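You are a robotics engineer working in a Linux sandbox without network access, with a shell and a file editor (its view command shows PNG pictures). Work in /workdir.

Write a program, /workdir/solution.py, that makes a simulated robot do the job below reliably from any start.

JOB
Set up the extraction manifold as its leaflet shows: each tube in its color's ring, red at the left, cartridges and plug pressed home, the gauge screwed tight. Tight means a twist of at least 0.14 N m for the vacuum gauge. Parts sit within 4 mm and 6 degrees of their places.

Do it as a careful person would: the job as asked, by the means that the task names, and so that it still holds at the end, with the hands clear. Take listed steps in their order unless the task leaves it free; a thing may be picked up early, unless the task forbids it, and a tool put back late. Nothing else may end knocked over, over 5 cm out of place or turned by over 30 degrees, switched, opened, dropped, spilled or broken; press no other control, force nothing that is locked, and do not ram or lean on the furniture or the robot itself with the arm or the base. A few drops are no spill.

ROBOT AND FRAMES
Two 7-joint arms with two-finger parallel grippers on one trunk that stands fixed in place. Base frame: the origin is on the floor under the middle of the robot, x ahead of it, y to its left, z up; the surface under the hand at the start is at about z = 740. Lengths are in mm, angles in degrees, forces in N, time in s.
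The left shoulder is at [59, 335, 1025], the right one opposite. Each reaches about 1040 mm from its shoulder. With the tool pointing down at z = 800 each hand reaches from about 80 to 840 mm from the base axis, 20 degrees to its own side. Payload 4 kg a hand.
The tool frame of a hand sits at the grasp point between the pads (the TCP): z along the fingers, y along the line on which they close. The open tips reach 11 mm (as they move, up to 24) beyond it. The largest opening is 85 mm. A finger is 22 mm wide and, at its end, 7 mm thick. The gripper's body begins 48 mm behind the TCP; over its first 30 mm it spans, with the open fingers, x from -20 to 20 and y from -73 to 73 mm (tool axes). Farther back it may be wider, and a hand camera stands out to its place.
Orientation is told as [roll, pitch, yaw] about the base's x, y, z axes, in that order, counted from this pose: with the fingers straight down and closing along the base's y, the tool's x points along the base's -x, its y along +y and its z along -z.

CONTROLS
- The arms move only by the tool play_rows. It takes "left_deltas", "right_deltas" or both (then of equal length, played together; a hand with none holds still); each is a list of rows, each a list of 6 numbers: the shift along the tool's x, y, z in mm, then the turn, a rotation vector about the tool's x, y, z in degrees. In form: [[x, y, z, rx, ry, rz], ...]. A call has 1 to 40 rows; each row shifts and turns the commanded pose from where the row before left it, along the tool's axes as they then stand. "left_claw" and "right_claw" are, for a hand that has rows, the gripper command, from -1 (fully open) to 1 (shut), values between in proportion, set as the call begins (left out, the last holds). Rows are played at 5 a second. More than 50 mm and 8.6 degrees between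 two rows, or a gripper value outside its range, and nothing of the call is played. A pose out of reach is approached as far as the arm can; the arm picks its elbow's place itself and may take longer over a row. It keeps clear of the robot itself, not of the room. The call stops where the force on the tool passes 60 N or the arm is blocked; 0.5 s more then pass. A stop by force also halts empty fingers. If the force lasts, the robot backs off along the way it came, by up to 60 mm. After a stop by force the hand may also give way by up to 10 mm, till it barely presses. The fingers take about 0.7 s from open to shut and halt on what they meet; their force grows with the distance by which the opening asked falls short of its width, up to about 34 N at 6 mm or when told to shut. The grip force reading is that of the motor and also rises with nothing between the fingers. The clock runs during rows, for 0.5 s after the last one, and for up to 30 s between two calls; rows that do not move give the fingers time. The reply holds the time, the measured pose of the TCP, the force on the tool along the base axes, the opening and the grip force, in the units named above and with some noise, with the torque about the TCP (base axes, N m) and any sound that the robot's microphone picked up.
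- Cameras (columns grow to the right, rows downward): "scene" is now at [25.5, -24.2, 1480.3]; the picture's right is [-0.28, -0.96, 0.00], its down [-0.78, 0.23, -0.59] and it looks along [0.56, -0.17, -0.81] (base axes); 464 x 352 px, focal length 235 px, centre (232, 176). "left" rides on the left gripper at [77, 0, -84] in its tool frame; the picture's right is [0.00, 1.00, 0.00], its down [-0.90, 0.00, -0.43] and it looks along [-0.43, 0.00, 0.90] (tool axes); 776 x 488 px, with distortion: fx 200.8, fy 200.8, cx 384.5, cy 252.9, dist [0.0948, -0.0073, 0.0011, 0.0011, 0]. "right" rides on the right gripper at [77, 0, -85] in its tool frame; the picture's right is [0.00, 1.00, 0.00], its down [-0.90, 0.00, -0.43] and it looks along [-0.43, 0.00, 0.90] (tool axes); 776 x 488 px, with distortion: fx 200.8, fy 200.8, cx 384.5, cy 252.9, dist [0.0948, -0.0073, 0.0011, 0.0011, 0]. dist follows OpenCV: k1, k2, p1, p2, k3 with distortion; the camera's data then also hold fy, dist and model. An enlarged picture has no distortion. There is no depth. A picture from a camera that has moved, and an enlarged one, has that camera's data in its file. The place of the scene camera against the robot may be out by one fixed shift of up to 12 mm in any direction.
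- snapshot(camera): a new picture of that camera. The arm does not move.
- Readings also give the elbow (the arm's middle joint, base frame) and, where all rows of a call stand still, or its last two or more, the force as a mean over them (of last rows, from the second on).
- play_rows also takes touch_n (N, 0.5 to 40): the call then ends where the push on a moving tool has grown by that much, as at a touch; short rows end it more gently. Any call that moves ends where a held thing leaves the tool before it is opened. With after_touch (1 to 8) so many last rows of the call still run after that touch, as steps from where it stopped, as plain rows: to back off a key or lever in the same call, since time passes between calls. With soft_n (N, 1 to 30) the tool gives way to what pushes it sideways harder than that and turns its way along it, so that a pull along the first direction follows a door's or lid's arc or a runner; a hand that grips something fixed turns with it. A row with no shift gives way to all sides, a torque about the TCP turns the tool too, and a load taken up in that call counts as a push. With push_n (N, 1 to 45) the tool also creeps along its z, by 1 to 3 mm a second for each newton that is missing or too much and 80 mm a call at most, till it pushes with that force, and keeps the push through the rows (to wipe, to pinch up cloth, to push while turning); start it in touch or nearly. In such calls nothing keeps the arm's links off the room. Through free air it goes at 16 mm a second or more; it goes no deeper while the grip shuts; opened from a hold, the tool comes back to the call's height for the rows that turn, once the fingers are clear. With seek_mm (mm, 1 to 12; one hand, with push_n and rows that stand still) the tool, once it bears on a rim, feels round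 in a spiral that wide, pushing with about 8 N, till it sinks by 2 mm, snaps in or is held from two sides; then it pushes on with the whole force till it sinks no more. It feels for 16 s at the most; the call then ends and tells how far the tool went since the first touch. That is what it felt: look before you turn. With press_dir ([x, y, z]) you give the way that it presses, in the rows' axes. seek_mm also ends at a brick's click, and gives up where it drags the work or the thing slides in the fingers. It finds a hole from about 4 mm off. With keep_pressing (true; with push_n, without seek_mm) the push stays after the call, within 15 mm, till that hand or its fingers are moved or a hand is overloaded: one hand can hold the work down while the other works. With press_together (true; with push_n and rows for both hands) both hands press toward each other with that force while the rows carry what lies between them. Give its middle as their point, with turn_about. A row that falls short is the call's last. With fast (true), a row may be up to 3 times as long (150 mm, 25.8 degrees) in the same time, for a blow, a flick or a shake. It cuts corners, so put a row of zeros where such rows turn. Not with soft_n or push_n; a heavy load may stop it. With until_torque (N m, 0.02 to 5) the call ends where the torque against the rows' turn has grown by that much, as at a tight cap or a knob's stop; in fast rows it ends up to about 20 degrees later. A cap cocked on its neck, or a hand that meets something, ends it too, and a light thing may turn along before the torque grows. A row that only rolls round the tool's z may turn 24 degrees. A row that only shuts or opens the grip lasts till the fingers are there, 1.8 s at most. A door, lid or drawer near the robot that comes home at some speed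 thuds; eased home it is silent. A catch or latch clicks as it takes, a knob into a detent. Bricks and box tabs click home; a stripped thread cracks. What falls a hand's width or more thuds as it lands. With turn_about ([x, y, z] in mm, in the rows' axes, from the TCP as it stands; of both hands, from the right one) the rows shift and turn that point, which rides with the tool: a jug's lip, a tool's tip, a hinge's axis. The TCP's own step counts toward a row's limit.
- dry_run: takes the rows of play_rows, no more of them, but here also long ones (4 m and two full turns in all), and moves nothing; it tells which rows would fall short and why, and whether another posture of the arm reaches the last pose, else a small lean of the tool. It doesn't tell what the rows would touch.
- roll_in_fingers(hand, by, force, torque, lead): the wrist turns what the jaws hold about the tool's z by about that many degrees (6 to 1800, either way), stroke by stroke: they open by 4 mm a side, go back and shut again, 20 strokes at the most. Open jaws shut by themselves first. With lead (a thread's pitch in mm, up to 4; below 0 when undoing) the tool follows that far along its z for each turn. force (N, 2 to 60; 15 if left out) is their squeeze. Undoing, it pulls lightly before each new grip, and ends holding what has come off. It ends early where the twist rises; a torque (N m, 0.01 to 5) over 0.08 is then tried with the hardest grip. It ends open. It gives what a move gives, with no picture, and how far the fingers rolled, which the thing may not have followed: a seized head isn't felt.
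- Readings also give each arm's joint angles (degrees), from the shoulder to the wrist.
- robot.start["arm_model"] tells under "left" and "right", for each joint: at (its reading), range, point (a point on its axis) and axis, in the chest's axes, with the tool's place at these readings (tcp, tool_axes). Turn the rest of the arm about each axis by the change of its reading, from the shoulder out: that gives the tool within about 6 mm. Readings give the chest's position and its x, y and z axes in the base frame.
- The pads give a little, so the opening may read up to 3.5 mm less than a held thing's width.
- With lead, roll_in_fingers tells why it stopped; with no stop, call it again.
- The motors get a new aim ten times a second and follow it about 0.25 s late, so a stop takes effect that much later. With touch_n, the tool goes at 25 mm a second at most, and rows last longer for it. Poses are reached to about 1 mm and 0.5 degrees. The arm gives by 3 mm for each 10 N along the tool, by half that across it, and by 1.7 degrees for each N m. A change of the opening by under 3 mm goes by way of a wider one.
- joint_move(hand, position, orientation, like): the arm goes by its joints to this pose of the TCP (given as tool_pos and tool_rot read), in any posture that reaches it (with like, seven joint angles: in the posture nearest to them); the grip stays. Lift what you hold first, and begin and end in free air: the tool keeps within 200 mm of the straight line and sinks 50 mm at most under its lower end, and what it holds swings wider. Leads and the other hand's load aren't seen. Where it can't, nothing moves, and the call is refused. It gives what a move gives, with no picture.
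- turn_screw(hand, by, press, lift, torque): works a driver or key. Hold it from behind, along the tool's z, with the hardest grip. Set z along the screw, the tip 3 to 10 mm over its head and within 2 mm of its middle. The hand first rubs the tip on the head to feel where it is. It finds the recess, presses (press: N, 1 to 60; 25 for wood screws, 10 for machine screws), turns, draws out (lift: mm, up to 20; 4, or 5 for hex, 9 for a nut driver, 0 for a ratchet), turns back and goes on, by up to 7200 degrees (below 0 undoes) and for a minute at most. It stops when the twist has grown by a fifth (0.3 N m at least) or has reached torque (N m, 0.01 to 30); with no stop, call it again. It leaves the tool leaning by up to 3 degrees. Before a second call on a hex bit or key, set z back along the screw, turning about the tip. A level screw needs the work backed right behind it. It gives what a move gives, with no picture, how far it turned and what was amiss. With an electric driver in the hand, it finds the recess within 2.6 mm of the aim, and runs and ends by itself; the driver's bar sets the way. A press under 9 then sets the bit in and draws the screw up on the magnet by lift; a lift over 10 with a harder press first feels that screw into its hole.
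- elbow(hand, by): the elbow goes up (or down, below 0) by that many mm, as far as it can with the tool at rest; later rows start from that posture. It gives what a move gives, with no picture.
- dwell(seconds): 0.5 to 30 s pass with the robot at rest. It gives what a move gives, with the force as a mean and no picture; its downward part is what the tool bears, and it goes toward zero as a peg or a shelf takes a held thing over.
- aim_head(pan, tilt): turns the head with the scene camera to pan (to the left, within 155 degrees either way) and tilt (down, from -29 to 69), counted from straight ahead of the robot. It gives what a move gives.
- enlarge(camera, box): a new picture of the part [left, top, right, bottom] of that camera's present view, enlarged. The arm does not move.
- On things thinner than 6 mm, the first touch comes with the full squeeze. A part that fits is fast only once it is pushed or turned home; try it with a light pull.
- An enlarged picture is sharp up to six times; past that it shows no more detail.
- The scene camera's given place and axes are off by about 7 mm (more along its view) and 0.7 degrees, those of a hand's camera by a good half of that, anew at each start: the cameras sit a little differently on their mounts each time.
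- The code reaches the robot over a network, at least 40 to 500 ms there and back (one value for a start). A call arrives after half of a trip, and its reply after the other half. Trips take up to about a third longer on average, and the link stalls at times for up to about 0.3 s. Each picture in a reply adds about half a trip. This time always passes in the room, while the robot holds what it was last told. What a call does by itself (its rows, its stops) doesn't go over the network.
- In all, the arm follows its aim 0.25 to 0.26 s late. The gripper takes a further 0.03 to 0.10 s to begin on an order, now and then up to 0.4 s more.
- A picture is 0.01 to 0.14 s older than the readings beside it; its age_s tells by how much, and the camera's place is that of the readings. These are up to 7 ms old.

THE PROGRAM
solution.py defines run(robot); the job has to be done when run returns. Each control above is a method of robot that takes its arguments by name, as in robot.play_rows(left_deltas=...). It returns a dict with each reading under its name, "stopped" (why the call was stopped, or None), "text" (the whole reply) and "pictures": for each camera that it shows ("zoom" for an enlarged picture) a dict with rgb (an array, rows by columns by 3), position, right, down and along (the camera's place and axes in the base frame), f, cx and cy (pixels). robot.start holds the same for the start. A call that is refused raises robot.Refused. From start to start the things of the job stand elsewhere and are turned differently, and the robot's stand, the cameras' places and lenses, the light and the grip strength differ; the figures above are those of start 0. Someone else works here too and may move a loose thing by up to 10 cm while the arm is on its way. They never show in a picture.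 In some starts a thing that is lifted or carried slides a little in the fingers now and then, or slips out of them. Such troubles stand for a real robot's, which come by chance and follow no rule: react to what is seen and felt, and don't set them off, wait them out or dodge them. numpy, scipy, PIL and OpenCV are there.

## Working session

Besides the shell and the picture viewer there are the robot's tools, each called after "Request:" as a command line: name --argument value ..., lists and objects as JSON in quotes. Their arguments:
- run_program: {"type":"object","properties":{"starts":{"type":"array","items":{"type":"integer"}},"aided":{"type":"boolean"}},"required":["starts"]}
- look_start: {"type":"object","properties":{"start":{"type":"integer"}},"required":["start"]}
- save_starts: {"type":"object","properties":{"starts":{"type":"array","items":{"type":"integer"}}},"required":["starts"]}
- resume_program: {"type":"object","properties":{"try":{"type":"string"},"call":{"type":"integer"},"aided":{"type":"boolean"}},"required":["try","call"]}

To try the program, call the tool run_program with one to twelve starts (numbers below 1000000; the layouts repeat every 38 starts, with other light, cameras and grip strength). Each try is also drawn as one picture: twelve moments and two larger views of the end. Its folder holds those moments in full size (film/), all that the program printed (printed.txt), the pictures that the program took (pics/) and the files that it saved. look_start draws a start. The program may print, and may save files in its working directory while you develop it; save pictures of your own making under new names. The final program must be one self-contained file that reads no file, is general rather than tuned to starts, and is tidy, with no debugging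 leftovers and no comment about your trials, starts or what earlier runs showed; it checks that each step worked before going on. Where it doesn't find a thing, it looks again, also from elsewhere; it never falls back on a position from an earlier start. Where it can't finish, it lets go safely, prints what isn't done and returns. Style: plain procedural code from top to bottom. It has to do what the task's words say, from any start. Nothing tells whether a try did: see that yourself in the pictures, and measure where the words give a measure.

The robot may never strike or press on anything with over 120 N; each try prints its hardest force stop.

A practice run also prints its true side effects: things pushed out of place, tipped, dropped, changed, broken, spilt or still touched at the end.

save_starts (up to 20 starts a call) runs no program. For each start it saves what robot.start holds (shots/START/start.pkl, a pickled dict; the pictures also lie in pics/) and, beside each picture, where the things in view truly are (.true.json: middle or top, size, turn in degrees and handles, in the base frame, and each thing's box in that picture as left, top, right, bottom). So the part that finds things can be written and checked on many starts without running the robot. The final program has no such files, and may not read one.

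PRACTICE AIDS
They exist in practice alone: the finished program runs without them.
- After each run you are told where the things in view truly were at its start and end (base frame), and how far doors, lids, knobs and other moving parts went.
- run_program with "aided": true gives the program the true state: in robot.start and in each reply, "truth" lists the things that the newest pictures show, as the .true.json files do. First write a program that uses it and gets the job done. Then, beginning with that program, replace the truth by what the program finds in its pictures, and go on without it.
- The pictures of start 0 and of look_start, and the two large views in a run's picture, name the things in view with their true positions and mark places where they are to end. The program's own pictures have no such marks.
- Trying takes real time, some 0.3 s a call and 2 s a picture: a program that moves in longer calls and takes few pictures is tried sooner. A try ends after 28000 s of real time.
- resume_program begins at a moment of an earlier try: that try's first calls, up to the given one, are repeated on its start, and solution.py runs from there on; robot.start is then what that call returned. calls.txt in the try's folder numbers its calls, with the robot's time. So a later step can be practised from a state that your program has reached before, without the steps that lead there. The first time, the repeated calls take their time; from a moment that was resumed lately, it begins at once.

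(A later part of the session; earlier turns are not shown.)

```bash
cd /workdir; cat src/40_arm.py src/50_plan.py
```

```text
# ---------------------------------------------------------------- the arms

JOINT_SIGNS = {"left": np.array([-1, 1, 1, 1, 1, 1, 1]), "right": np.array([1, 1, -1, 1, -1, 1, -1])}


def reading(hand, what):
    return np.array(state["reply"][f"{hand}_{what}"], float)


def tool_pose(hand):
    pose = shift(*reading(hand, "tool_pos"))
    pose[:3, :3] = Rotation.from_euler("xyz", reading(hand, "tool_rot"), degrees=True).as_matrix()
    return pose @ FINGERS_DOWN


def chain(hand, joints):
    """The tool's pose for joint readings."""
    arm = state["arm"][hand]
    q = np.moveaxis(np.asarray(joints, float) * JOINT_SIGNS[hand], -1, 0)
    elbow = shift(*arm["shoulder"]) @ turn("z", q[0]) @ turn("y", q[1]) @ turn("z", q[2]) @ shift(z=arm["upper"])
    wrist = elbow @ turn("y", q[3]) @ turn("z", q[4]) @ shift(z=arm["fore"])
    return wrist @ turn("y", q[5]) @ turn("z", q[6] + arm["roll"]) @ shift(z=arm["hand"])


def learn_arms(start):
    state["arm"] = {}
    for hand in HANDS:
        model = start["arm_model"][hand]
        points = np.array(model["point"]) @ np.array(start["chest axes"]) + start["chest position"]
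        arm = state["arm"][hand] = {
            "shoulder": points[1], "upper": norm(points[3] - points[1]), "fore": norm(points[5] - points[3]),
            "hand": norm(np.array(model["tcp"]) - model["point"][5]), "range": np.array(model["range"]), "roll": 0.0}
        arm["roll"] = yaw_of(inverse(chain(hand, reading(hand, "joint angles"))) @ tool_pose(hand))


def postures(hand, tools):
    """Joint readings for tool poses, for several places of the elbow, with a cost for each."""
    arm = state["arm"][hand]
    side = 1 if hand == "left" else -1
    swing = np.array([-30, -15, 0, 15, 30, 45, 60])
    reach = spot(tools, z=-arm["hand"]) - arm["shoulder"]
    span, ahead = norm(reach), unit(reach)
    a, b = arm["upper"], arm["fore"]
    foot = np.clip((a * a - b * b + span * span) / (2 * span), -a, a)
    top = unit(UP - ahead * ahead[:, 2:])
    out = (np.cos(np.radians(swing))[:, None] * top[:, None]
           + side * np.sin(np.radians(swing))[:, None] * np.cross(top, ahead)[:, None])
    upper = ahead[:, None] * foot[:, None, None] + out * np.sqrt(a * a - foot * foot)[:, None, None]
    axes = along(np.zeros(3), unit(upper))
    fore = np.einsum("nkji,nkj->nki", axes[..., :3, :3], unit(reach[:, None] - upper))
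    axes = axes @ along(np.zeros(3), fore)
    rest = np.swapaxes(axes, -1, -2)[..., :3, :3] @ (tools @ turn("z", -arm["roll"]))[:, None, :3, :3]
    q = np.degrees(np.stack([
        np.arctan2(upper[..., 1], upper[..., 0]), np.arccos(np.clip(upper[..., 2] / a, -1, 1)),
        np.arctan2(fore[..., 1], fore[..., 0]), np.arccos(np.clip(fore[..., 2], -1, 1)),
        np.arctan2(rest[..., 1, 2], rest[..., 0, 2]), np.arccos(np.clip(rest[..., 2, 2], -1, 1)),
        np.arctan2(rest[..., 2, 1], -rest[..., 2, 0])], -1)) * JOINT_SIGNS[hand]
    room = np.minimum(q - arm["range"][:, 0], arm["range"][:, 1] - q)
    room[..., 3] = np.minimum(q[..., 3] - 12, room[..., 3])
    room[..., 5] = np.minimum(q[..., 5] - 18, room[..., 5])
    room[..., [4, 6]] -= 6
    cost = (np.clip(1 - room / 25, 0, None) ** 2).sum(-1) * 3 + ((swing - 10) / 40) ** 2
    cost += (q[..., 0] / 90) ** 4 + (q[..., 2] / 110) ** 4
    elbow, wrist = (arm["shoulder"] + upper)[..., :2], (arm["shoulder"] + reach)[:, None, :2]
    off_trunk = np.minimum(np.minimum(norm(elbow), norm(elbow + wrist) / 2) - 210, norm(wrist) - 260)
    cost += 2 * np.exp(-off_trunk.clip(0) / 30)
    return q, np.where((room.min(-1) > 6) & (upper[..., 2] > 60) & (off_trunk > 0), cost, np.inf)


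def solve_arm(hand, stations):
    """The best posture for each run of tool poses (runs, stations, 4, 4): joints at each station, and cost."""
    runs, count = stations.shape[:2]
    q, cost = postures(hand, stations.reshape(-1, 4, 4))
    q, cost = q.reshape(runs, count, -1, 7), cost.reshape(runs, count, -1).max(1)
    if count > 1:
        cost[np.abs(np.diff(q, axis=1)).max((1, 3)) > 50] = np.inf
    best = cost.argmin(1)
    return q[np.arange(runs), :, best], cost[np.arange(runs), best]



# ---------------------------------------------------------------- choosing grips and paths

GAP = 4.0       # how much wider than a thing the fingers open at the least
BACK = 65.0     # how far behind a grip the hand stops to look
FINGER = np.array(      # balls: x, out from the pad's face, back from the tip, radius
    [(x, 3.5, back, 3.5) for x in (-7.5, 0, 7.5) for back in (3.5, 12, 22, 33)]
    + [(x, out, 0.8, 0.8) for x in (-10.2, 10.2) for out in (0.8, 6.2)]
    + [(x, 8.5, back, 5) for x in (-2.5, 2.5) for back in (11, 22, 34)]
    + [(x, 6.5, back, 6.5) for x in (-13, 13) for back in (47, 59)] + [(0, 15, 50, 11), (0, 24, 66, 16)])
PALM = np.array(        # balls: x, y, z, radius
    [(0, y, -68, 22) for y in (-48, -24, 0, 24, 48)] + [(-36, y, -92, 30) for y in (-14, 14)]
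    + [(88, 0, -95, 32), (52, 0, -108, 26), (0, 0, -112, 45), (0, 0, -160, 48), (0, 0, -215, 55), (0, 0, -300, 65)])


def finger_reach(width):
    return np.interp(width, [30, 40, 85], [24, 22.7, 11])


def hand_balls(width):
    """Balls (x, y, z, radius) that fill the hand at an opening, in the tool's frame."""
    width = np.asarray(width, float)[..., None]
    x, out, back, radius = FINGER.T
    fingers = [np.stack(np.broadcast_arrays(x, side * (width / 2 + out), finger_reach(width) - back, radius), -1)
               for side in (-1, 1)]
    return np.concatenate([*fingers, np.broadcast_to(PALM, width.shape[:-1] + PALM.shape)], -2)


def height_over_table(poses, balls):
    return (dot(poses[..., None, 2, :3], balls[..., :3]) - balls[..., 3]).min(-1) + poses[..., 2, 3] - TABLE


def round_grips(kind, low, high, radius, thorough):
    """Grips on one section of a round part; the longer the line that the pads bear on, the better."""
    heights = np.arange(high - 1.25 + 8 * thorough, low - 8 * thorough, -4 if high - low > 20 else -2)
    height, depth, pitch = grid(heights, (-2, 0.5, 3, 5.5, 8, 12), np.arange(-140, 141, 10))
    tips = shift(z=height) @ turn("y", pitch) @ FINGERS_DOWN @ shift(z=depth)
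    line = carry(inverse(tips), np.outer(np.arange(low + 0.25, high, 0.5), UP))
    bite = 0.5 * ((np.abs(line[..., 0]) < 9) & (line[..., 2] < -2) & (line[..., 2] > -35)).sum(-1)
    tools = tips @ shift(z=-finger_reach(2 * radius))
    solids = KINDS[kind]["solids"] + np.outer(KINDS[kind]["solids"][:, 6] > radius, [0, 0, -2, 2, 0, 0, 2])
    free = bite >= min(high - low, 4)
    balls = hand_balls(2 * radius + 1)
    for back in (0, 10):
        free &= (gap_to(solids, carry(tools @ shift(z=-back), balls[:, :3])) > balls[:, 3]).all(-1)
    unseen = np.exp(-((pitch - 36) / 20) ** 2) * KINDS[kind]["length"] / 60
    cost = 8 / (np.minimum(bite, 16) + 1) + 0.7 * (np.minimum(np.abs(pitch), 90) / 50) ** 2 + unseen
    deep = -0.07 if kind == "gauge" else 0.02       # the heavy gauge is safer well inside the fingers
    cost = np.where(free, cost + deep * (high - tips[:, 2, 3]), np.inf)
    if not thorough:
        least = np.tile(cost.reshape(len(heights), -1).min(0), len(heights))
        free &= (cost == least) & (np.abs(pitch) <= 60)
    return tools[free], np.full(free.sum(), 2.0 * radius), pitch[free], cost[free]


@functools.cache
def grips(kind, thorough):
    """Ways to hold a thing: the tool's poses in its frame, the widths between the pads, the pitches and the costs.

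    Thoroughness 0 gives the usual ones, 1 all, and 2 those off its middle, where a finger wedges it out of a corner.
    """
    if thorough == 2:
        tools, widths, pitches, costs = (np.concatenate([column] * 2) for column in grips(kind, 1))
        return tools @ shift(y=np.repeat([-2, 2], len(tools) // 2)), widths, pitches, costs + 3
    if kind == "rack":      # by one post, with the camera over the rings
        end, x, pitch = grid((0, 180), (77, 80, 83), np.arange(-24, 25, 8))
        tools = turn("z", end) @ shift(x, 0, 70) @ turn("y", pitch) @ FINGERS_DOWN @ shift(z=-12)
        return tools, np.full(len(x), 24.0), pitch, (pitch / 16) ** 2 + np.abs(x - 81) / 6
    if kind == "lid":       # by the middle of the port bar
        pitch = np.arange(-32, 33, 8)
        tools = shift(z=29.5 + 11 * np.abs(np.sin(np.radians(pitch)))) @ turn("y", pitch) @ FINGERS_DOWN @ shift(z=-24)
        return tools, np.full(len(pitch), 26.0), pitch, (pitch / 16) ** 2
    if kind == "fallen rack":   # by the faces of one post, from halfway between its top and its upper side
        x, side, pitch = grid((-83, 83), (-90, 90), range(30, 91, 10))
        tools = shift(x, 0, 65) @ turn("x", -pitch) @ turn("z", side) @ FINGERS_DOWN @ shift(z=-24)
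        return tools, np.full(len(x), 6.0), pitch, ((pitch - 55) / 20) ** 2
    if kind == "fallen lid":    # by the upper edge of its plate
        x, side, pitch = grid((-19, 0, 19), (0, 180), range(-45, 46, 15))
        tools = shift(x, 22, 23.6) @ turn("x", 90) @ turn("z", side) @ turn("y", pitch) @ shift(z=-24)
        return tools, np.full(len(x), 6.3), pitch, (pitch / 30) ** 2 + np.abs(x) / 19
    sections = [round_grips(kind, *hold, thorough) for hold in KINDS[kind]["holds"]]
    if thorough:
        low, high, depth = KINDS[kind]["faces"]
        x, depth = grid((-4, 0, 4), (depth, depth - 2.5))
        tips = shift(z=(low + high) / 2) @ turn("x", 90) @ FINGERS_DOWN @ shift(x, 0, depth)
        sections.append((tips @ shift(z=-finger_reach(high - low)), 0 * x + high - low, 0 * x + 90,
                         2 + np.abs(x) / 8 + (depth.max() - depth) / 2 + 3 * (kind != "plug")))
    return [np.concatenate(column) for column in zip(*sections)]


def crowding(name, tools, widths, rise):
    """The cost of closeness for a hand that comes along its fingers, shuts on a thing, and rises."""
    floor = height_over_table(tools, hand_balls(widths + 2 * GAP))
    gaps = np.where(floor > 0.8, 25.0, 0.0)
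    for back, up, opening in ((0, 0, GAP), (0, 0, 0), (14, 0, GAP), (32, 0, GAP), (BACK, 0, GAP),
                              (0, rise / 5, 0), (0, rise / 2, 0)):
        left = gaps > 0.6
        poses = shift(z=up) @ tools[left] @ shift(z=-back)
        gaps[left] = np.minimum(gaps[left], clearance(poses, hand_balls(widths[left] + opening), [name]))
    closeness = 4.5 * np.exp(-gaps.clip(0) / 3.5) + np.exp(-gaps.clip(0) / 12) + np.exp(-floor.clip(0) / 2)
    return np.where(gaps > 0.6, closeness, np.inf)


def roomy_opening(name, tool, width):
    """The opening at which the fingers keep clear of both a thing and its neighbours by the most."""
    gaps = np.arange(GAP, 3.1 * GAP)
    poses = np.repeat(tool @ shift(z=np.array([[0], [-14], [-32]])), len(gaps), 1)
    balls = hand_balls(width + gaps)
    room = np.minimum(clearance(poses, balls, [name]), height_over_table(poses, balls) + 3).min(0)
    return width + gaps[np.argmax(np.minimum(room, gaps / 2) + gaps / 10)]


def stances(name, poses, tools, widths, rise, hands=HANDS):
    """For each hand, pose of a thing and grip: the cost, and the joints behind the grip, at it and over it."""
    shape = (len(hands), len(poses), len(tools))
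    tools, widths = (poses[:, None] @ tools).reshape(-1, 4, 4), np.tile(widths, len(poses))
    room = crowding(name, tools, widths, rise)
    fits = np.isfinite(room)
    costs, joints = np.full((len(hands), len(room)), np.inf), np.zeros((len(hands), len(room), 3, 7))
    stations = np.stack([tools[fits] @ shift(z=-BACK), tools[fits], shift(z=rise) @ tools[fits]], 1)
    for k, hand in enumerate(hands if fits.any() else ()):
        joints[k, fits], costs[k, fits] = solve_arm(hand, stations)
    costs += room + state["chance"].random(costs.shape) * min(0.4 * state["attempt"], 1.5)
    return costs.reshape(shape), joints.reshape(*shape, 3, 7)


def plan_pick(name, places, rise, onward=0, good=(4, np.inf, np.inf)):
    """The best hand and grip that take a thing and can also bring it to one of these places (all spins given)."""
    plan = {"cost": np.inf}
    for thorough, enough in enumerate(good[:1] if name in LARGE else good):
        plan = min(plan, best_grip(name, places, rise, onward, thorough), key=cost_of)
        if plan["cost"] < enough:
            break
    return plan


def cost_of(plan):
    return plan["cost"]


def best_grip(name, places, rise, onward, thorough):
    tools, widths, pitches, grip_costs = grips(kind_of(name), thorough)
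    poses = spun(kind_of(name), things[name])
    here, joints = stances(name, poses, tools, widths, 45)
    here += grip_costs + 0.7 * (np.array(HANDS) != state["hand"])[:, None, None]
    families = np.arange(len(tools)) if name in LARGE else 100 * pitches + widths
    tried = [np.where(families == family, costs, np.inf) for costs in here.min(1) for family in np.unique(families)]
    tried = np.unique([costs.argmin() for costs in tried if np.isfinite(costs.min())])
    if not len(tried) or not len(places):
        return {"cost": np.inf}
    there, later = stances(name, places, tools[tried], widths[tried], rise)
    there += np.reshape(onward, (-1, 1))
    side, k = np.unravel_index((here[..., tried].min(1) + there.min(1)).argmin(), (2, len(tried)))
    turning = np.abs(joints[side, :, tried[k], None, 2] - later[side, :, k, 2]).max(-1)
    total = here[side, :, tried[k], None] + there[side, :, k] + 0.003 * turning
    spin = total.min(1).argmin()
    return {"cost": total.min(), "name": name, "hand": HANDS[side], "width": widths[tried[k]],
            "tool": poses[spin] @ tools[tried[k]], "joints": joints[side, spin, tried[k], 0]}


def plan_put(places, rise, onward=0):
    """The number of the best of these places for the held thing, and the joints over it."""
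    hand = state["hand"]
    costs, joints = stances(state["held"], places, inverse(state["grip"])[None], [state["width"]], rise, [hand])
    joints = joints[0, :, 0, 2]
    costs = costs.ravel() + onward + 0.003 * np.abs(joints - reading(hand, "joint angles")).max(-1)
    log("put cost %.1f" % costs.min(initial=np.inf))  # dev
    return (costs.argmin(), joints[costs.argmin()]) if np.isfinite(costs).any() else (None, None)


def free_patch(name):
    """A place on the table, within both hands' reach, that has room for a thing."""
    patches = shift(*grid(np.arange(400, 661, 20), np.arange(-340, 361, 20)), TABLE)
    size = 125 if name in LARGE else 70
    ring = carry(SPINS[::2], [(radius, 0, 20) for radius in (size / 3, size / 1.5, size)]).reshape(-1, 3)
    room = clearance(patches, np.c_[ring, np.full(len(ring), 15)], [name]).clip(-30, 10)
    whim = state["chance"].random(len(room)) * state["attempt"]
    return patches[np.argmax(room + whim - norm(spot(patches)[:, :2] - (500, 0)) / 40)]


def resting_places(name):
    """Where a thing can wait: a tube in a free socket, anything else on the table."""
    kind = kind_of(name)
    if "tube" in kind and "holder" in things:
        sockets = things["holder"] @ shift(*np.transpose(WIDE_SOCKETS), 5)
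        return sockets[clearance(sockets, np.array([[0, 0, 50, 0]]), [name]) > 12]
    places = free_patch(name) @ SPINS[::3]
    if kind == "fallen lid":    # still held by its edge, it leans so little that it sinks upright
        places = places @ turn("x", 24)
    elif name in ROUND:
        places = places @ turn("y", 87 if kind == "cartridge" else 90) @ shift(*-middle(kind, np.eye(4)))
    return shift(z=TABLE - lowest_point(kind, places)) @ places


def makeshift_places(name):
    """Poses as near the table as any grip can bring a round part, and how far it would sink from each."""
    kind, patch = kind_of(name), free_patch(name)
    heading, pitch = grid(range(0, 360, 30), range(-60, 61, 6))
    poses = turn("z", heading) @ turn("y", pitch) @ FINGERS_DOWN @ state["grip"]
    poses = shift(*(spot(patch) - middle(kind, poses)).T) @ poses
    fingers = height_over_table(poses @ inverse(state["grip"]), hand_balls(state["width"] + 2 * GAP))
    poses = shift(z=-np.minimum(lowest_point(kind, poses) - TABLE, fingers - 2)) @ poses
    return poses, spot(poses, z=KINDS[kind]["length"] / 2)[:, 2] - TABLE


def waiting_places(name):
    """Resting places with all their spins, and what it would cost to bring the thing from each to its seat."""
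    kind, pose = kind_of(name), things[name]
    rests, onward = resting_places(name), []
    for things[name] in rests:
        onward.append(min(plan_pick(name, free_seats(name), KINDS[kind]["rise"], good=(np.inf, np.inf))["cost"], 30))
    things[name] = pose
    places = spun(kind, rests)
    return places, np.repeat(onward, len(places) // len(rests))


def hand_and_load(hand):
    balls = hand_balls(reading(hand, "gripper_width"))
    if state["held"] and hand == state["hand"]:
        corners = np.vstack(hulls(kind_of(state["held"])))
        points = np.vstack([corners * scale for scale in ((1, 1, 1), (0.6, 1, 1), (0.2, 1, 1), (1, 1, 0.5))])
        balls = np.vstack([balls, np.c_[carry(state["grip"], points), np.ones(len(points))]])
    return balls


def nearest_posture(hand, poses, joints, extra=0):
    """Of some poses, the one with a good posture near these joints: (pose, joints), or None."""
    q, cost = postures(hand, poses)
    cost = cost + np.abs(q - joints).max(-1) / 15 + np.reshape(extra, (-1, 1))
    k, swing = np.unravel_index(cost.argmin(), cost.shape)
    return (poses[k], q[k, swing]) if np.isfinite(cost.min()) else None


def raised(hand, stop, balls, height, retreat):
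    """A stop above this one, nearer the shoulder and more upright if it must be: a list of one, or of none."""
    pose, joints = stop
    rise = max(height - height_over_table(pose, balls), 0)
    inward = unit((state["arm"][hand]["shoulder"] - spot(pose)) * (1, 1, 0))
    righting = unit(np.cross(pose[:3, 2], -UP)) * min(180 - tilt_of(pose), 50)
    options = grid((0, 0.3, 0.7), (0, 0.4, 1)).T
    poses = [nudge(np.r_[spot(pose) + (pull * rise + retreat) * inward + rise * UP, part * righting])
             @ shift(*-spot(pose)) @ pose for pull, part in options]
    stop = nearest_posture(hand, np.array(poses), joints, options @ (3, 5))
    return [stop] if stop and rise + retreat > 8 else []


def tightest(hand, stops, balls):
    """By how much a route misses the room that it should keep, and the stop to raise there and its number."""
    joints = np.concatenate([np.linspace(a[1], b[1], 24) for a, b in zip(stops, stops[1:])])
    path = chain(hand, joints)
    gaps = np.minimum(clearance(path, balls, most=40.0), height_over_table(path, balls) * 0.3)
    points = carry(path, balls[:, :3])[..., :2]
    wanted = [min(gaps[end], 25) - 4 + norm(points - points[end]).max(-1) / 3 for end in (0, -1)]
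    lack = np.minimum(np.minimum(*wanted), 40) - gaps
    k = lack.argmax()
    return max(lack[k], 0), (path[k], joints[k]), k // 24 + 1


def plan_route(hand, goal):
    """Stops (pose, joints) that lead the hand up, over everything on the bench, and down to a goal; or None."""
    balls, start = hand_and_load(hand), (tool_pose(hand), reading(hand, "joint angles"))
    if np.abs(goal[1] - start[1]).max() < 10 and tightest(hand, [start, goal], balls)[0] == 0:
        return [goal]
    routes = []
    for mending in (0, 1, 3):
        for height, retreat in ((150, 0), (200, 0), (255, 0), (255, 60), (320, 0), (320, 60), (320, 120), (380, 120)):
            ends = [raised(hand, stop, balls, height, retreat) for stop in (start, goal)]
            stops = [start, *ends[0], *ends[1], goal]
            lack, worst, k = tightest(hand, stops, balls)
            for _ in range(mending * (lack > 0)):
                stops[k:k] = raised(hand, worst, balls, height + 40, retreat) if lack else []
                lack, worst, k = tightest(hand, stops, balls)
            routes.append((lack, stops[1:]))
            if lack == 0:
                log("route", len(routes) - 1)  # dev
                return stops[1:]
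    lack, stops = min(routes, key=lambda route: route[0])
    log("route LACK %.0f" % lack)  # dev
    return stops if lack < 12 else None


def plan_peek(hand, over, joints, target, span):
    """A pose near `over` from which the hand's camera sees a point past the held thing, and the joints for it."""
    lens = state["lens"][hand][1]
    side, back = grid((1, -1, 0.5, -0.5, 0), (0, 45, 90))
    ahead = unit((over @ lens)[:3, 2] * (1, 1, 0))
    peeks = shift(*np.outer(-ahead, back)) @ over @ shift(y=side * span)
    room = np.min([clearance(shift(*(part * (spot(over) - spot(peeks))).T) @ peeks, hand_and_load(hand))
                   for part in (0, 0.35, 0.7)], 0)
    seen_at = carry(inverse(peeks @ lens), [target])[:, 0]
    dip = np.arctan2(seen_at[:, 1], seen_at[:, 2])
    out_of_sight = np.abs(dip - dip.clip(-0.5, 0.15))       # beyond the picture's top, or behind the hand
    costs = 4 * (1 - abs(side)) + back / 45 + 15 * out_of_sight + 30 * np.exp(-room / 6)
    return nearest_posture(hand, peeks, joints, costs) or (over, joints)


def plan_side_view(hand, points, tools):
    """A pose and joints from which a free hand sees two points from beside the other hand's fingers, or None.

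    It keeps to its own side, and clear of the other hand at each of these tool poses.
    """
    heading, fall, span, roll, aside = grid(range(0, 360, 15), (20, 32, 44), (280, 400), range(0, 360, 45), (8, 28))
    eyes = shift(*np.mean(points, 0)) @ turn("z", heading) @ turn("y", 90 + fall) @ shift(z=-span)
    poses = eyes @ turn("z", roll) @ turn("x", -aside) @ inverse(state["lens"][hand][1])
    mine, theirs = np.vstack([PALM, (0, 0, -10, 60)]), np.vstack([PALM, hand_and_load(state["hand"])[::4]])
    apart = np.min([norm(carry(inverse(tool) @ poses, mine[:, :3])[:, :, None] - theirs[:, :3])
                    - mine[:, 3:] - theirs[:, 3] for tool in tools], (0, 2, 3))
    own_side = (spot(poses, z=-310) - spot(tools[0], z=-310))[:, 1] * (1 if hand == "left" else -1)
    free = (apart > 70) & (own_side > 220) & (clearance(poses, mine, most=60.0) > 50)
    free &= height_over_table(poses, mine) > 160
    costs = 10 / np.maximum(np.abs(eyes[:, :3, 2] @ tools[0][:3, 1]), 0.1) + span / 60
    for point, weight in zip(points, (20, 6)):
        sights = along(np.array(point), unit(spot(eyes) - point))
        costs += weight * (clearance(sights, np.array([(0, 0, z, 0) for z in range(30, 200, 12)])) < 8)
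    costs += state["chance"].random(len(costs)) * 2 * state["attempt"]
    return nearest_posture(hand, poses, reading(hand, "joint angles"), np.where(free, costs, np.inf))
```

```bash
cd /workdir; cat src/60_move.py
```

```text
# ---------------------------------------------------------------- moving and looking

PARKING = {"left": (400, 490, 1080), "right": (400, -620, 1080)}
OUTLOOKS = {    # for each hand: where its camera stands, what it looks at, and how it is turned
    "right": [((450, -380, 1160), (590, -400), -30), ((450, -30, 1160), (570, -90), -90),
              ((620, -200, 1160), (570, -150), -180), ((550, -490, 1140), (560, -370), 90)],
    "left": [((420, -90, 1160), (500, -60), 90), ((520, 150, 1160), (680, 140), 30),
             ((620, 10, 1160), (560, 20), 180), ((630, 290, 1120), (660, 130), -90)]}


def note(reply):
    """Keeps a reply's readings and sounds, and notices when the held thing has left the fingers."""
    state["reply"] = reply
    state["calls"] += 1  # dev
    heard = [line for line in reply["text"].splitlines() if line.startswith("heard")]
    state["heard"] += " ".join(heard)
    state["stale"] |= any("thud" in line or "pop" in line for line in heard)
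    if any("pop" in line for line in heard):
        state["fixed"] -= {name for name in ROUND if kind_of(name) in SNAPPING}
    if heard or reply["stopped"]: log("  !", heard, (reply["stopped"] or "")[:110])  # dev
    if state["held"]:
        name, hand = state["held"], state["hand"]
        things[name] = tool_pose(hand) @ state["grip"]
        if reading(hand, "gripper_width") < 0.6 * state["width"]:
            state["held"] = None
            del things[name]
            set_fingers(hand, 40)
            raise lost(f"the {name} has slipped out of the fingers")
    return reply


def play(hand, rows, claw=None, **options):
    options[hand + "_deltas"] = [[float(value) for value in row] for row in rows]
    if claw is not None:
        options[hand + "_claw"] = float(claw)
    reply = state["robot"].play_rows(**options)
    state["reply"] = reply
    if reply["stopped"] or "push_n" in options or "until_torque" in options:
        state["aim"][hand] = tool_pose(hand)
    return note(reply)


def follow(hand, poses, **options):
    """Plays a row for each pose."""
    rows = [step_between(a, b) for a, b in zip([state["aim"][hand], *poses], poses)]
    state["aim"][hand] = poses[-1]
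    return play(hand, rows, **options)


def glide(hand, pose, stride=25, **options):
    start = state["aim"][hand]
    step = step_between(start, pose)
    count = int(min(max(norm(step[:3]) / stride, norm(step[3:]) / 6), 39)) + 1
    return follow(hand, [start @ nudge(step * (k + 1) / count) for k in range(count)], **options)


def set_fingers(hand, width):
    """Opens the fingers to a width, or shuts them with their whole force at 0."""
    play(hand, [np.zeros(6)], claw=np.clip((42.3 - width) / 43, -1, 1) if width else 1)


def swing(hand, pose, joints):
    """Moves by the joints; a path that bows far from the straight line, or is refused, is taken in halves."""
    start = reading(hand, "joint angles")
    path = chain(hand, np.linspace(start, joints, 13))
    points = spot(path)
    bow, sag = norm(points - np.linspace(points[0], points[-1], 13)).max(), min(points[[0, -1], 2]) - points[:, 2].min()
    if bow > 150 or sag > 30 or not try_joint_move(hand, pose, joints):
        if np.abs(joints - start).max() < 20:
            glide(hand, pose, touch_n=8)
        else:
            swing(hand, path[6], (start + joints) / 2)
            if np.abs(joints - reading(hand, "joint angles")).max() > 0.8 * np.abs(joints - start).max():
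                raise Setback("the arm cannot get there")
            swing(hand, pose, joints)
    if np.abs(reading(hand, "joint angles") - joints).max() > 15: log("posture", reading(hand, "joint angles"), joints)  # dev
    if norm(step_between(tool_pose(hand), pose)) > 8:
        log("HELD UP", step_between(tool_pose(hand), pose), spot(pose), start, joints, state["reply"]["text"])  # dev
        raise lost("the arm was held up on its way")


def try_joint_move(hand, pose, joints):
    angles = Rotation.from_matrix((pose @ FINGERS_DOWN)[:3, :3]).as_euler("xyz", degrees=True)
    try:
        state["reply"] = state["robot"].joint_move(hand=hand, position=spot(pose).tolist(),
                                                   orientation=angles.tolist(), like=joints.tolist())
    except state["robot"].Refused:
        log("REFUSED", hand, reading(hand, "joint angles"), joints, spot(pose))  # dev
        return False
    state["aim"][hand] = tool_pose(hand) if state["reply"]["stopped"] else pose
    note(state["reply"])
    return True


def travel(hand, pose, joints):
    route = plan_route(hand, (pose, joints))
    if not route:
        glide(hand, shift(z=50) @ tool_pose(hand), touch_n=3)
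        raise Setback("there is no clear way for the hand")
    for stop in route:
        swing(hand, *stop)


def park(hand):
    if norm(spot(tool_pose(hand)) - PARKING[hand]) > 30:
        poses = shift(*PARKING[hand]) @ SPINS @ FINGERS_DOWN
        travel(hand, *nearest_posture(hand, poses, reading(hand, "joint angles")))


def other_than(hand):
    return HANDS[1 - HANDS.index(hand)]


def look(hand, point, radius):
    """An enlarged view of what lies within a radius of a point."""
    lens, camera = state["lens"][hand]
    local = carry(inverse(tool_pose(hand) @ camera), [point])[0]
    half = np.clip(lens["f"] * radius / local[2], 70, 250) * np.array([1, 0.63])
    centre = np.clip(local[:2] / local[2] * lens["f"] + (lens["cx"], lens["cy"]), half,
                     np.array(lens["rgb"].shape[1::-1]) - half)
    box = np.r_[centre - half, centre + half].astype(int).tolist()
    state["calls"] += 1  # dev
    view = new_view(hand, state["robot"].enlarge(camera=hand, box=box)["pictures"]["zoom"])
    view["number"] = state["calls"]; dump(view)  # dev
    return view


def fingers_of(hand):
    """For each finger, points whose hull it is."""
    balls = hand_balls(reading(hand, "gripper_width"))[:2 * len(FINGER), None]
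    skin = balls[..., :3] + balls[..., 3:] * np.vstack([np.eye(3), -np.eye(3)])
    return list(carry(tool_pose(hand), skin.reshape(2, -1, 3)))


def past_fingers(view):
    """The view without what the fingers and the held thing hide."""
    bodies = fingers_of(view["hand"])
    if state["held"] and view["hand"] == state["hand"]:
        bodies += [carry(things[state["held"]], hull) for hull in hulls(kind_of(state["held"]))]
    return covered(view, bodies)


def side_views(points, tools, radius):
    """The free hand's view of the held thing and its goal, if it can get one."""
    hand = other_than(state["hand"])
    goal = plan_side_view(hand, points, tools)
    if not goal:
        return []
    try:
        travel(hand, *goal)
    except Setback:
        if not state["held"]:
            raise
        park(hand)
        return []
    log("side view %.2f" % abs(unit(spot(goal[0] @ state["lens"][hand][1]) - points[0]) @ tools[0][:3, 1]), spot(goal[0]), "tilt %.0f" % (180 - tilt_of(goal[0])))  # dev
    view = past_fingers(look(hand, np.mean(points, 0), radius))
    nearer = [name for name in state["placed"] if "cartridge" in name
              and project(view, spot(things[name], z=40))[1] < project(view, points[0])[1]]
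    bodies = [carry(things[name], hull) for name in nearer for hull in hulls("cartridge")]
    return [covered(view, bodies + fingers_of(state["hand"]))]


def look_from(hand, eye, target, yaw):
    """Brings a hand's camera to a place and returns its view of a point on the bench; no view if out of reach."""
    sight = unit(np.subtract(target, eye))
    camera = nudge(np.r_[eye, Rotation.align_vectors([sight], [-UP])[0].as_rotvec(degrees=True)])
    turns = np.array([0, -20, 20, -50, 50, -90, 90])
    poses = camera @ turn("z", yaw + turns) @ FINGERS_DOWN @ turn("y", 8) @ shift(-77, 0, 85)
    goal = nearest_posture(hand, poses, reading(hand, "joint angles"), np.abs(turns) / 8)
    if not goal:
        return []
    travel(hand, *goal)
    return [past_fingers(look(hand, target, 1.05 * norm(np.subtract(target, eye))))]


def survey():
    """Looks over the bench with the free hands; while a thing is missing, again from further round."""
    views = []
    for spread in (0, 1):
        for hand in ("right", "left") if state["hand"] == "right" else HANDS:
            if not (state["held"] and hand == state["hand"]):
                park(other_than(hand))
                for eye, target, yaw in OUTLOOKS[hand]:
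                    out = spread * np.r_[np.subtract(target, (560, -70)), 0]
                    views += look_from(hand, eye + 0.3 * out - spread * np.array([50, 0, 30]),
                                       (*target, TABLE + 20) + 0.7 * out, yaw)
        if not state["calibrated"]:
            state["calibrated"] = calibrate(views)
            search_leaflet(views)
        missing = refresh(views)
        log("survey", spread, "missing", missing, *["\n  %s %s %.0f %.0f" % (name, spot(pose), tilt_of(pose), yaw_of(pose)) for name, pose in things.items()])  # dev
        if not missing:
            break
    state["stale"] = False
```

```bash
cd /workdir; cat src/70_job.py
```

```text
# ---------------------------------------------------------------- handling the parts

TIGHT = 0.19    # N m: the twist that the gauge needs, and a margin for the noise of the reading
NEW_LOOK = 0.4  # how much a new look counts against all earlier ones, for a thing that has stayed in its place
PATIENCE = 14   # tries in a row that bring no part to its seat
STEPS = [["rack"], *[[name] for name in ROUND[:4]], ["lid"], list(ROUND[4:8]), ["plug"], ["gauge"]]


def close_look(hand, name):
    point, radius = (spot(things[name], z=40), 190) if name in LARGE else (middle(kind_of(name), things[name]), 105)
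    return past_fingers(look(hand, point, radius))


def come_to(hand, name, tool, joints, opening):
    """Brings the open fingers round a thing, after a last look at it, and returns the tool's pose there."""
    park(other_than(hand))
    state["hand"] = hand
    travel(hand, tool @ shift(z=-BACK), joints)
    set_fingers(hand, opening)
    before = things[name]
    if track(name, [close_look(hand, name)]) > 4.5:
        raise lost(f"the {name} has moved")
    tool = things[name] @ inverse(before) @ tool
    if not glide(hand, tool @ shift(z=-20), touch_n=4)["stopped"]:
        glide(hand, tool, 2, touch_n=4)
    miss = step_between(tool, tool_pose(hand))
    log("at", name, miss, reading(hand, "force"), "opening", opening)  # dev
    if norm(miss[:3]) > 3.5:
        back_off(hand)
        raise lost(f"the way to the {name} is blocked")
    if state["reply"]["stopped"]:
        glide(hand, tool_pose(hand) @ shift(z=-0.8))
    return tool


def back_off(hand):
    glide(hand, state["aim"][hand] @ shift(z=-25), 5)
    glide(hand, state["aim"][hand] @ shift(z=25 - BACK))


def take_hold(hand, name, width, opening):
    set_fingers(hand, 0)
    log("grip", reading(hand, "gripper_width"), reading(hand, "grasp_force"), reading(hand, "force"))  # dev
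    if abs(reading(hand, "gripper_width") - width + 0.5) > 4:
        set_fingers(hand, max(opening, reading(hand, "gripper_width") + GAP))
        back_off(hand)
        if name in ROUND and not is_placed(name):
            state["missed"].append(things.pop(name))
        raise lost(f"the fingers did not get hold of the {name}")


def grasp(plan):
    name, hand, width = plan["name"], plan["hand"], plan["width"]
    log("PICK", name, hand, "cost %.1f" % plan["cost"], "w", width, "tilt %.0f" % (180 - tilt_of(plan["tool"])), "part", spot(things[name]), "pitch %.0f" % np.degrees(np.arctan2(*((inverse(plan["tool"]) @ things[name])[[0, 2], 2] * (1, -1)))))  # dev
    opening = roomy_opening(name, plan["tool"], width)
    tool = come_to(hand, name, plan["tool"], plan["joints"], opening)
    take_hold(hand, name, width, opening)
    grip = inverse(tool @ nudge(step_between(tool, tool_pose(hand)) * (1, 0, 1, 0, 1, 0))) @ things[name]
    off_centre = spot(grip, z=KINDS[kind_of(name)].get("length", 0) / 2)[1] * (name not in state["fallen"])
    state.update(held=name, width=width, grip=shift(y=-off_centre) @ grip, misses=0)
    state["doubted"].discard(name)


def lift(height):
    """Raises the held thing straight up, and further while it is still among others."""
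    hand = state["hand"]
    glide(hand, shift(z=height) @ state["aim"][hand], 6)
    corners = np.vstack(hulls(kind_of(state["held"])))
    if clearance(things[state["held"]], np.c_[corners, np.zeros(len(corners))]) < 6:
        glide(hand, shift(z=50) @ state["aim"][hand], 10)


def bring_over(place, joints, base, rise):
    """Brings the held thing over a place, by way of a look at its base and at the grip; returns the tool's goal."""
    name, hand = state["held"], state["hand"]
    park(other_than(hand))
    over = shift(z=rise) @ place @ inverse(state["grip"])
    target = spot(place, z=KINDS[kind_of(name)]["mouth"])
    travel(hand, *plan_peek(hand, over, joints, target, 110 if name in LARGE else 45))
    eye, load = spot(tool_pose(hand) @ state["lens"][hand][1]), middle(kind_of(name), things[name])
    beside = side_views([load, target], [tool_pose(hand), over, place @ inverse(state["grip"])],
                        260 if name in LARGE else 170)
    view = look(hand, eye + 100 * unit(unit(load - eye) + unit(target - eye)), 110)
    slid = track_held([view, *beside], tool_pose(hand))
    things[name] = tool_pose(hand) @ state["grip"]
    if base:
        before = things[base]
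        if track(base, [past_fingers(view), *beside]) > 5:
            raise Setback(f"the {base} has moved")
        relocate(base, before @ nudge(NEW_LOOK * step_between(before, things[base])))
        place = things[base] @ inverse(before) @ place
    if slid is None and name not in state["doubted"]:
        state["doubted"].add(name)
        raise Setback(f"the {name} does not show in the fingers")
    if slid and slid > (14 if name in LARGE else 6):
        raise Setback(f"the {name} has slid in the fingers")
    tool = place @ inverse(state["grip"])
    glide(hand, shift(z=rise) @ tool)
    return tool


def short_of(tool):
    return spot(tool_pose(state["hand"]))[2] - spot(tool)[2]


def lower(tool, mouth):
    """Lowers the held thing, slowly where it enters and where it lands, and says whether it has touched."""
    hand = state["hand"]
    if short_of(tool) < mouth + 14 or not glide(hand, shift(z=mouth + 12) @ tool, touch_n=4)["stopped"]:
        heights = np.r_[np.arange(mouth + 11, mouth - 5, -1.4), np.arange(mouth - 6, 5, -20), np.arange(5, -5, -1.2)]
        heights = heights[(heights == np.minimum.accumulate(heights)) & (heights > -5) & (heights < short_of(tool))]
        follow(hand, shift(z=heights) @ tool, touch_n=2.5)
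    log("lowered %.1f" % short_of(tool), "off", (spot(tool_pose(hand)) - spot(tool))[:2], reading(hand, "force"), bool(state["reply"]["stopped"]))  # dev
    return bool(state["reply"]["stopped"])


def press(tool, force):
    """Presses the held thing down till it bears with this force, but no further than the arm gives at its seat."""
    follow(state["hand"], shift(z=np.arange(short_of(tool) - 0.7, -0.5 * force, -0.7)) @ tool, touch_n=force)
    log("pressed %.1f" % short_of(tool), reading(state["hand"], "force"), bool(state["reply"]["stopped"]))  # dev


def seek_hole(tool):
    """Feels round on the rim on which the held thing stands; returns the tool's goal over where it has come to be."""
    hand = state["hand"]
    play(hand, np.zeros((10, 6)), push_n=9, seek_mm=3, press_dir=(-tool_pose(hand)[2, :3]).tolist())
    log("sought %.1f" % short_of(tool), (spot(tool_pose(hand)) - spot(tool))[:2], reading(hand, "force"))  # dev
    if reading(hand, "force")[2] > 3:
        glide(hand, shift(z=0.2 * reading(hand, "force")[2]) @ state["aim"][hand])
    return shift(z=-short_of(tool)) @ tool_pose(hand)


def feel_in(tool, mouth, slack):
    """Lowers the held thing into a hole. It yields to a push from the side; from a flat rim it tries all round."""
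    hand = state["hand"]
    offset, centre, deepest = np.zeros(3), np.zeros(3), np.inf
    for heading in yaw_of(tool_pose(hand)) + np.resize([0, 180, 90, 270, 45, 225, 135, 315], 13):
        lower(shift(*offset) @ tool, mouth)
        if not slack <= short_of(tool) < mouth + 6:
            break
        if short_of(tool) < deepest - 2:
            centre, deepest = offset, short_of(tool)
        push, stride = reading(hand, "force") * (1, 1, 0), 2.2 if deepest > mouth - 2.5 else 1.3
        offset = offset + 1.3 * unit(push) if norm(push) > 1.4 else centre + spot(turn("z", heading), stride)
        glide(hand, shift(z=8) @ state["aim"][hand], 4)
    return short_of(tool) < slack


def thread_in(tool, mouth, slack):
    """Lowers the held thing into a shallow port; where it may have landed on the rim, feels for the hole."""
    if not lower(tool, mouth) or short_of(tool) > mouth + 5:
        return False
    landing = short_of(tool)
    return landing > -4 and (landing < slack or -4 < short_of(seek_hole(tool)) < max(slack, landing - 2))


def snap_in(tool, mouth, slack):
    """Lowers the held thing into its port and presses till it snaps; on the rim, it feels for the hole."""
    state["heard"] = ""
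    if lower(tool, mouth) and -4 < short_of(tool) < mouth + 5 or "snap" in state["heard"]:
        press(tool, 12)
        if "snap" not in state["heard"] and short_of(tool) > slack + 1:
            tool = seek_hole(tool)
        if "snap" not in state["heard"] and -slack - 0.5 < short_of(tool) < mouth - 1:
            press(tool, 17)
    note(state["robot"].dwell(seconds=0.5))
    return "snap" in state["heard"]


def mean_load(hand):
    """The force on a hand at rest and the torque, as means of several readings."""
    loads = []
    for _ in range(6):
        note(state["robot"].dwell(seconds=0.5))
        loads.append((reading(hand, "force"), reading(hand, "torque")))
    return np.mean(loads, 0)


def sticks_in_lid():
    """Whether the held cartridge, raised a little, takes the lid along; if so, both are set back."""
    hand, tool = state["hand"], tool_pose(state["hand"])
    glide(hand, shift(z=7) @ tool, 2)
    weight = -mean_load(hand)[0][2]
    log("weight %.2f" % weight)  # dev
    if weight > 0.8:
        glide(hand, shift(z=-2) @ tool, 1, touch_n=4)
    return weight > 0.8


def withdraw(tool, mouth, rise):
    """Takes the held thing back by the way it came: up to the rim, across to where it landed, and away."""
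    hand, height = state["hand"], max(short_of(tool), mouth) + 1
    glide(hand, shift(z=height - short_of(tool)) @ tool_pose(hand), 4)
    glide(hand, shift(z=height) @ tool, 2)
    lift(max(rise - height, 10))


def let_go(pose):
    name, hand = state["held"], state["hand"]
    state["held"], things[name] = None, pose
    set_fingers(hand, roomy_opening(name, tool_pose(hand), state["width"]))
    back_off(hand)


def confirm(name):
    """Looks whether a thing that has been let go sits in its seat."""
    kind, seat, view = kind_of(name), things[name], close_look(state["hand"], name)
    pose = fit(kind, seat, [view], np.array([3, 3, 2, 1.5, 1.5, 2] if name in LARGE else [0.7, 0.7, 1, 1, 1, 0.1]))
    score, seen = match(kind, pose, [view])
    log("confirm", name, "%.2f %.2f" % (score, seen), step_between(seat, pose), view["number"])  # dev
    note_fit(view, name, pose)  # dev
    if score < 0.65 or seat_under(name, pose) is None:
        raise lost(f"the {name} may not sit in its place")
    note_seated(name, shift(*spot(pose)[:2], spot(seat)[2]) @ turn("z", yaw_of(pose)) if name in LARGE else seat)


def seat_held():
    """Puts the held thing into a free seat; returns False if this grip reaches none."""
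    name = state["held"]
    kind, seats = KINDS[kind_of(name)], free_seats(name)
    k, joints = plan_put(seats, kind["rise"])
    if k is None:
        return False
    tool = bring_over(seats[k], joints, kind["base"], kind["rise"])
    put_in = snap_in if kind_of(name) in SNAPPING else thread_in if name == "gauge" else feel_in
    home = put_in(tool, kind["mouth"], kind["slack"])
    if not home and not (kind["base"] == "lid" and short_of(tool) < kind["mouth"] - 3 and sticks_in_lid()):
        withdraw(tool, kind["mouth"], kind["rise"])
        state["misses"] += 1
        raise Setback(f"the {name} does not go in")
    let_go(tool @ state["grip"] if home else things[name])
    if put_in is snap_in:
        note_seated(name, things[name])
        state["fixed"].update([name] * home)
    else:
        confirm(name)
    return True


def press_home(name):
    """Takes a fresh grip on a part that stands in its port, and presses it down as far as it goes."""
    plan = plan_pick(name, free_seats(name), 0)
    if plan["cost"] == np.inf:
        raise lost(f"no grip reaches the {name}")
    grasp(plan)
    press(shift(z=-KINDS[kind_of(name)]["mouth"]) @ tool_pose(plan["hand"]), 17)
    borne = state["reply"]["stopped"] or reading(plan["hand"], "force")[2] > 12
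    let_go(things[name])
    if not borne:
        raise lost(f"the {name} does not sit in its port")
    note_seated(name, things[name])
    state["fixed"].add(name)


def set_down(places, onward):
    """Puts the held thing down to wait."""
    name = state["held"]
    base = "holder" if "tube" in name and "holder" in things else None
    k, joints = plan_put(places, 60, onward)
    if k is None and name in ROUND:
        base, (places, falls) = None, makeshift_places(name)
        k, joints = plan_put(places, 60, falls / 3)
    if k is None:
        raise Setback(f"there is no room to put the {name} down")
    tool = bring_over(places[k], joints, base, 100 if base else 60)
    if not (feel_in(tool, 27, 6) if base else feel_in(tool, 10, 16)):
        lift(60)
        raise lost(f"something is in the way of the {name}")
    let_go(settled(kind_of(name), tool @ state["grip"]) if name in ROUND else tool @ state["grip"])
    state["stale"] |= name in state["fallen"]


def leaning_on(name):
    """A loose round part that rests on this thing, or None."""
    for other in ROUND:
        if name in LARGE and other in things and not is_placed(other) and tilt_of(things[other]) > 15:
            balls = spine(kind_of(other))
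            points = carry(inverse(things[name]) @ things[other], balls[:, :3])
            if ((gap_to(KINDS[name]["solids"], points) < balls[:, 3] + 2.5) & (points[:, 2] > 24)).any():
                return other
    return None


def choose_pick(names):
    """The pick that takes one of some like things to its seat, or else to where it can be gripped better."""
    other = leaning_on(names[0])
    if other:
        plan = plan_pick(other, spun(kind_of(other), resting_places(other)), 60)
        if plan["cost"] < np.inf:
            return plan
    plan = min((plan_pick(name, free_seats(name), KINDS[kind_of(name)]["rise"]) for name in names), key=cost_of)
    for name in names:
        if plan["cost"] == np.inf:
            places, onward = waiting_places(name)
            plan = plan_pick(name, places, 60, onward)
    if plan["cost"] == np.inf:
        raise lost(f"no grip reaches the {kind_of(names[0])}")
    return plan


def advance(names):
    """Takes one of some like things a step further."""
    known = [name for name in names if name in things]
    if not known or "tank" not in things:
        raise lost(f"the {'tank' if known else kind_of(names[0])} is not in sight")
    if not state["held"]:
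        if any(map(is_placed, known)):
            return press_home(next(filter(is_placed, known)))
        grasp(choose_pick(known))
        lift(45)
    name = state["held"]
    if name not in names:
        set_down(spun(kind_of(name), resting_places(name)), 0)
    elif state["misses"] >= 3 or not seat_held():
        set_down(*waiting_places(name))


def twist_on(hand, point):
    """The torque about the upright through a point."""
    force, torque = mean_load(hand)
    return torque[2] + np.cross((spot(tool_pose(hand)) - point) / 1000, force)[2]


def plan_strokes():
    """The hand, its pose where a stroke on the gauge begins, the joints behind that, and the stroke's angle."""
    heading, pitch = grid(np.arange(0, 360, 10), (0, -8, 8, -16, 16, -26, 26))
    centre = shift(*spot(things["gauge"], z=27)) @ turn("z", yaw_of(things["tank"]))
    tools = centre @ turn("z", heading) @ turn("y", pitch) @ FINGERS_DOWN @ shift(z=4 - finger_reach(40))
    room = crowding("gauge", tools, np.full(len(tools), 48 - GAP), 0).reshape(36, -1)
    plans = []
    for hand, angle in itertools.product(HANDS, (60, 40, 20)):
        turned = [centre @ turn("z", -angle * part) @ inverse(centre) @ tools for part in (0.5, 1)]
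        joints, costs = solve_arm(hand, np.stack([tools @ shift(z=-BACK), tools, *turned], 1))
        costs += np.max([np.roll(room, k, 0) for k in range(angle // 10 + 1)], 0).ravel()
        costs += (pitch / 12) ** 2 + 160 / angle + 0.5 * (hand != state["hand"])
        plans.append((costs.min(), hand, tools[costs.argmin()], joints[costs.argmin(), 0], angle))
    cost, *plan = min(plans, key=lambda plan: plan[0])
    log("STROKES cost %.1f" % cost, plan[0], plan[3], "tilt %.0f" % (180 - tilt_of(plan[1])))  # dev
    if cost == np.inf:
        raise lost("no hand can turn the gauge")
    return plan


def tighten():
    """Screws the gauge in, stroke by stroke; once it is snug, in small steps till the twist is measured as tight."""
    hand, tool, joints, angle = plan_strokes()
    tool = come_to(hand, "gauge", tool, joints, 48)
    axis = shift(*spot(things["gauge"]))
    tool, twists, screwed, snug = inverse(axis) @ tool, [0.0], 0, False

    def stroke(degrees):
        return axis @ shift(z=-min((screwed + degrees) * 0.004, 4.2)) @ turn("z", -degrees) @ tool

    def give_way():
        axis[:3, 3] += reading(hand, "force") * (0.08, 0.08, 0.15)

    while screwed < 1800 and state["tight"] is None:
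        take_hold(hand, "gauge", 40, 48)
        state["fixed"].add("gauge")
        give_way()
        turned = 0
        if not snug:
            snug = follow(hand, [stroke(k * angle / 10) for k in range(1, 11)], until_torque=0.13)["stopped"]
            turned = -yaw_of(tool_pose(hand) @ inverse(tool))
            log("stroke", reading(hand, "force"), reading(hand, "torque").round(2).tolist(), spot(tool_pose(hand)) - spot(stroke(turned)))  # dev
            if snug:
                axis[:3, 3] += spot(tool_pose(hand)) - spot(stroke(turned))
            give_way()
        while snug and turned < angle - 2 and state["tight"] is None:
            turned += 3
            glide(hand, stroke(turned))
            twists.append(twist_on(hand, spot(axis)))
            log("twist %.0f %.3f" % (screwed + turned, twists[-1]), reading(hand, "force"))  # dev
            give_way()
            snug = max(twists[-2:]) > 0.05 or len(twists) % 4
            if twists[-1] >= TIGHT or min(twists[-8:]) >= 0.16:
                state["tight"] = twists[-1]
        set_fingers(hand, 48)
        screwed += turned
        if state["tight"] is None:
            glide(hand, stroke(0))
    back_off(hand)
    state["stale"] = True
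    if state["tight"] is None:
        state["fixed"].discard("gauge")
        raise Setback("the gauge's thread does not take")


def leave():
    """Puts down whatever is still held, and takes both hands out of the way."""
    for _ in range(3):
        try:
            if state["held"]:
                set_down(spun(kind_of(state["held"]), resting_places(state["held"])), 0)
            for hand in (state["hand"], *HANDS):
                park(hand)
            return
        except Setback:
            state["attempt"] += 1
    if state["held"]:
        glide(state["hand"], shift(z=-350) @ tool_pose(state["hand"]), touch_n=3)
        let_go(things[state["held"]])


def begin(robot):
    things.clear()
    things["leaflet"] = shift(900, 500, TABLE) @ turn("y", -60)
    state.update(robot=robot, reply=robot.start, held=None, hand="right", placed={}, fixed=set(), missed=[], fallen=set(),
                 doubted=set(), stale=True, calibrated=False, heard="", attempt=0, tight=None,
                 chance=np.random.default_rng(0))
    state["calls"] = 0  # dev
    state["aim"] = {hand: tool_pose(hand) for hand in HANDS}
    state["mount"] = {hand: np.eye(4) for hand in HANDS}
    state["lens"] = {}
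    for hand in HANDS:
        lens = robot.start["pictures"][hand]
        state["lens"][hand] = (lens, inverse(tool_pose(hand)) @ new_view(hand, lens)["camera"])
    learn_arms(robot.start)


def run(robot):
    begin(robot)
    most_placed = 0
    while state["attempt"] < PATIENCE:
        try:
            if state["stale"]:
                survey()
            steps = [[name for name in names if not is_done(name)] for names in STEPS]
            if any(steps):
                state["tight"] = state["tight"] if is_placed("gauge") else None
                advance(next(names for names in steps if names))
            elif state["tight"] is None:
                tighten()
            else:
                break
        except Setback as setback:
            print(f"Trying again: {setback}.")
            log("SETBACK", setback)  # dev
        state["attempt"] += 1
        if len(state["placed"]) > most_placed:
            most_placed, state["attempt"] = len(state["placed"]), 0
            state["doubted"].clear()
    leave()
    undone = [f"the {name} in its place" for names in STEPS for name in names if not is_done(name)]
    undone += ["the gauge screwed tight"] * (state["tight"] is None)
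    if undone:
        print("Not done:", ", ".join(undone) + ".")
    else:
        print(f"The manifold is set up; the gauge is tight at {state['tight']:.2f} N m.")
```

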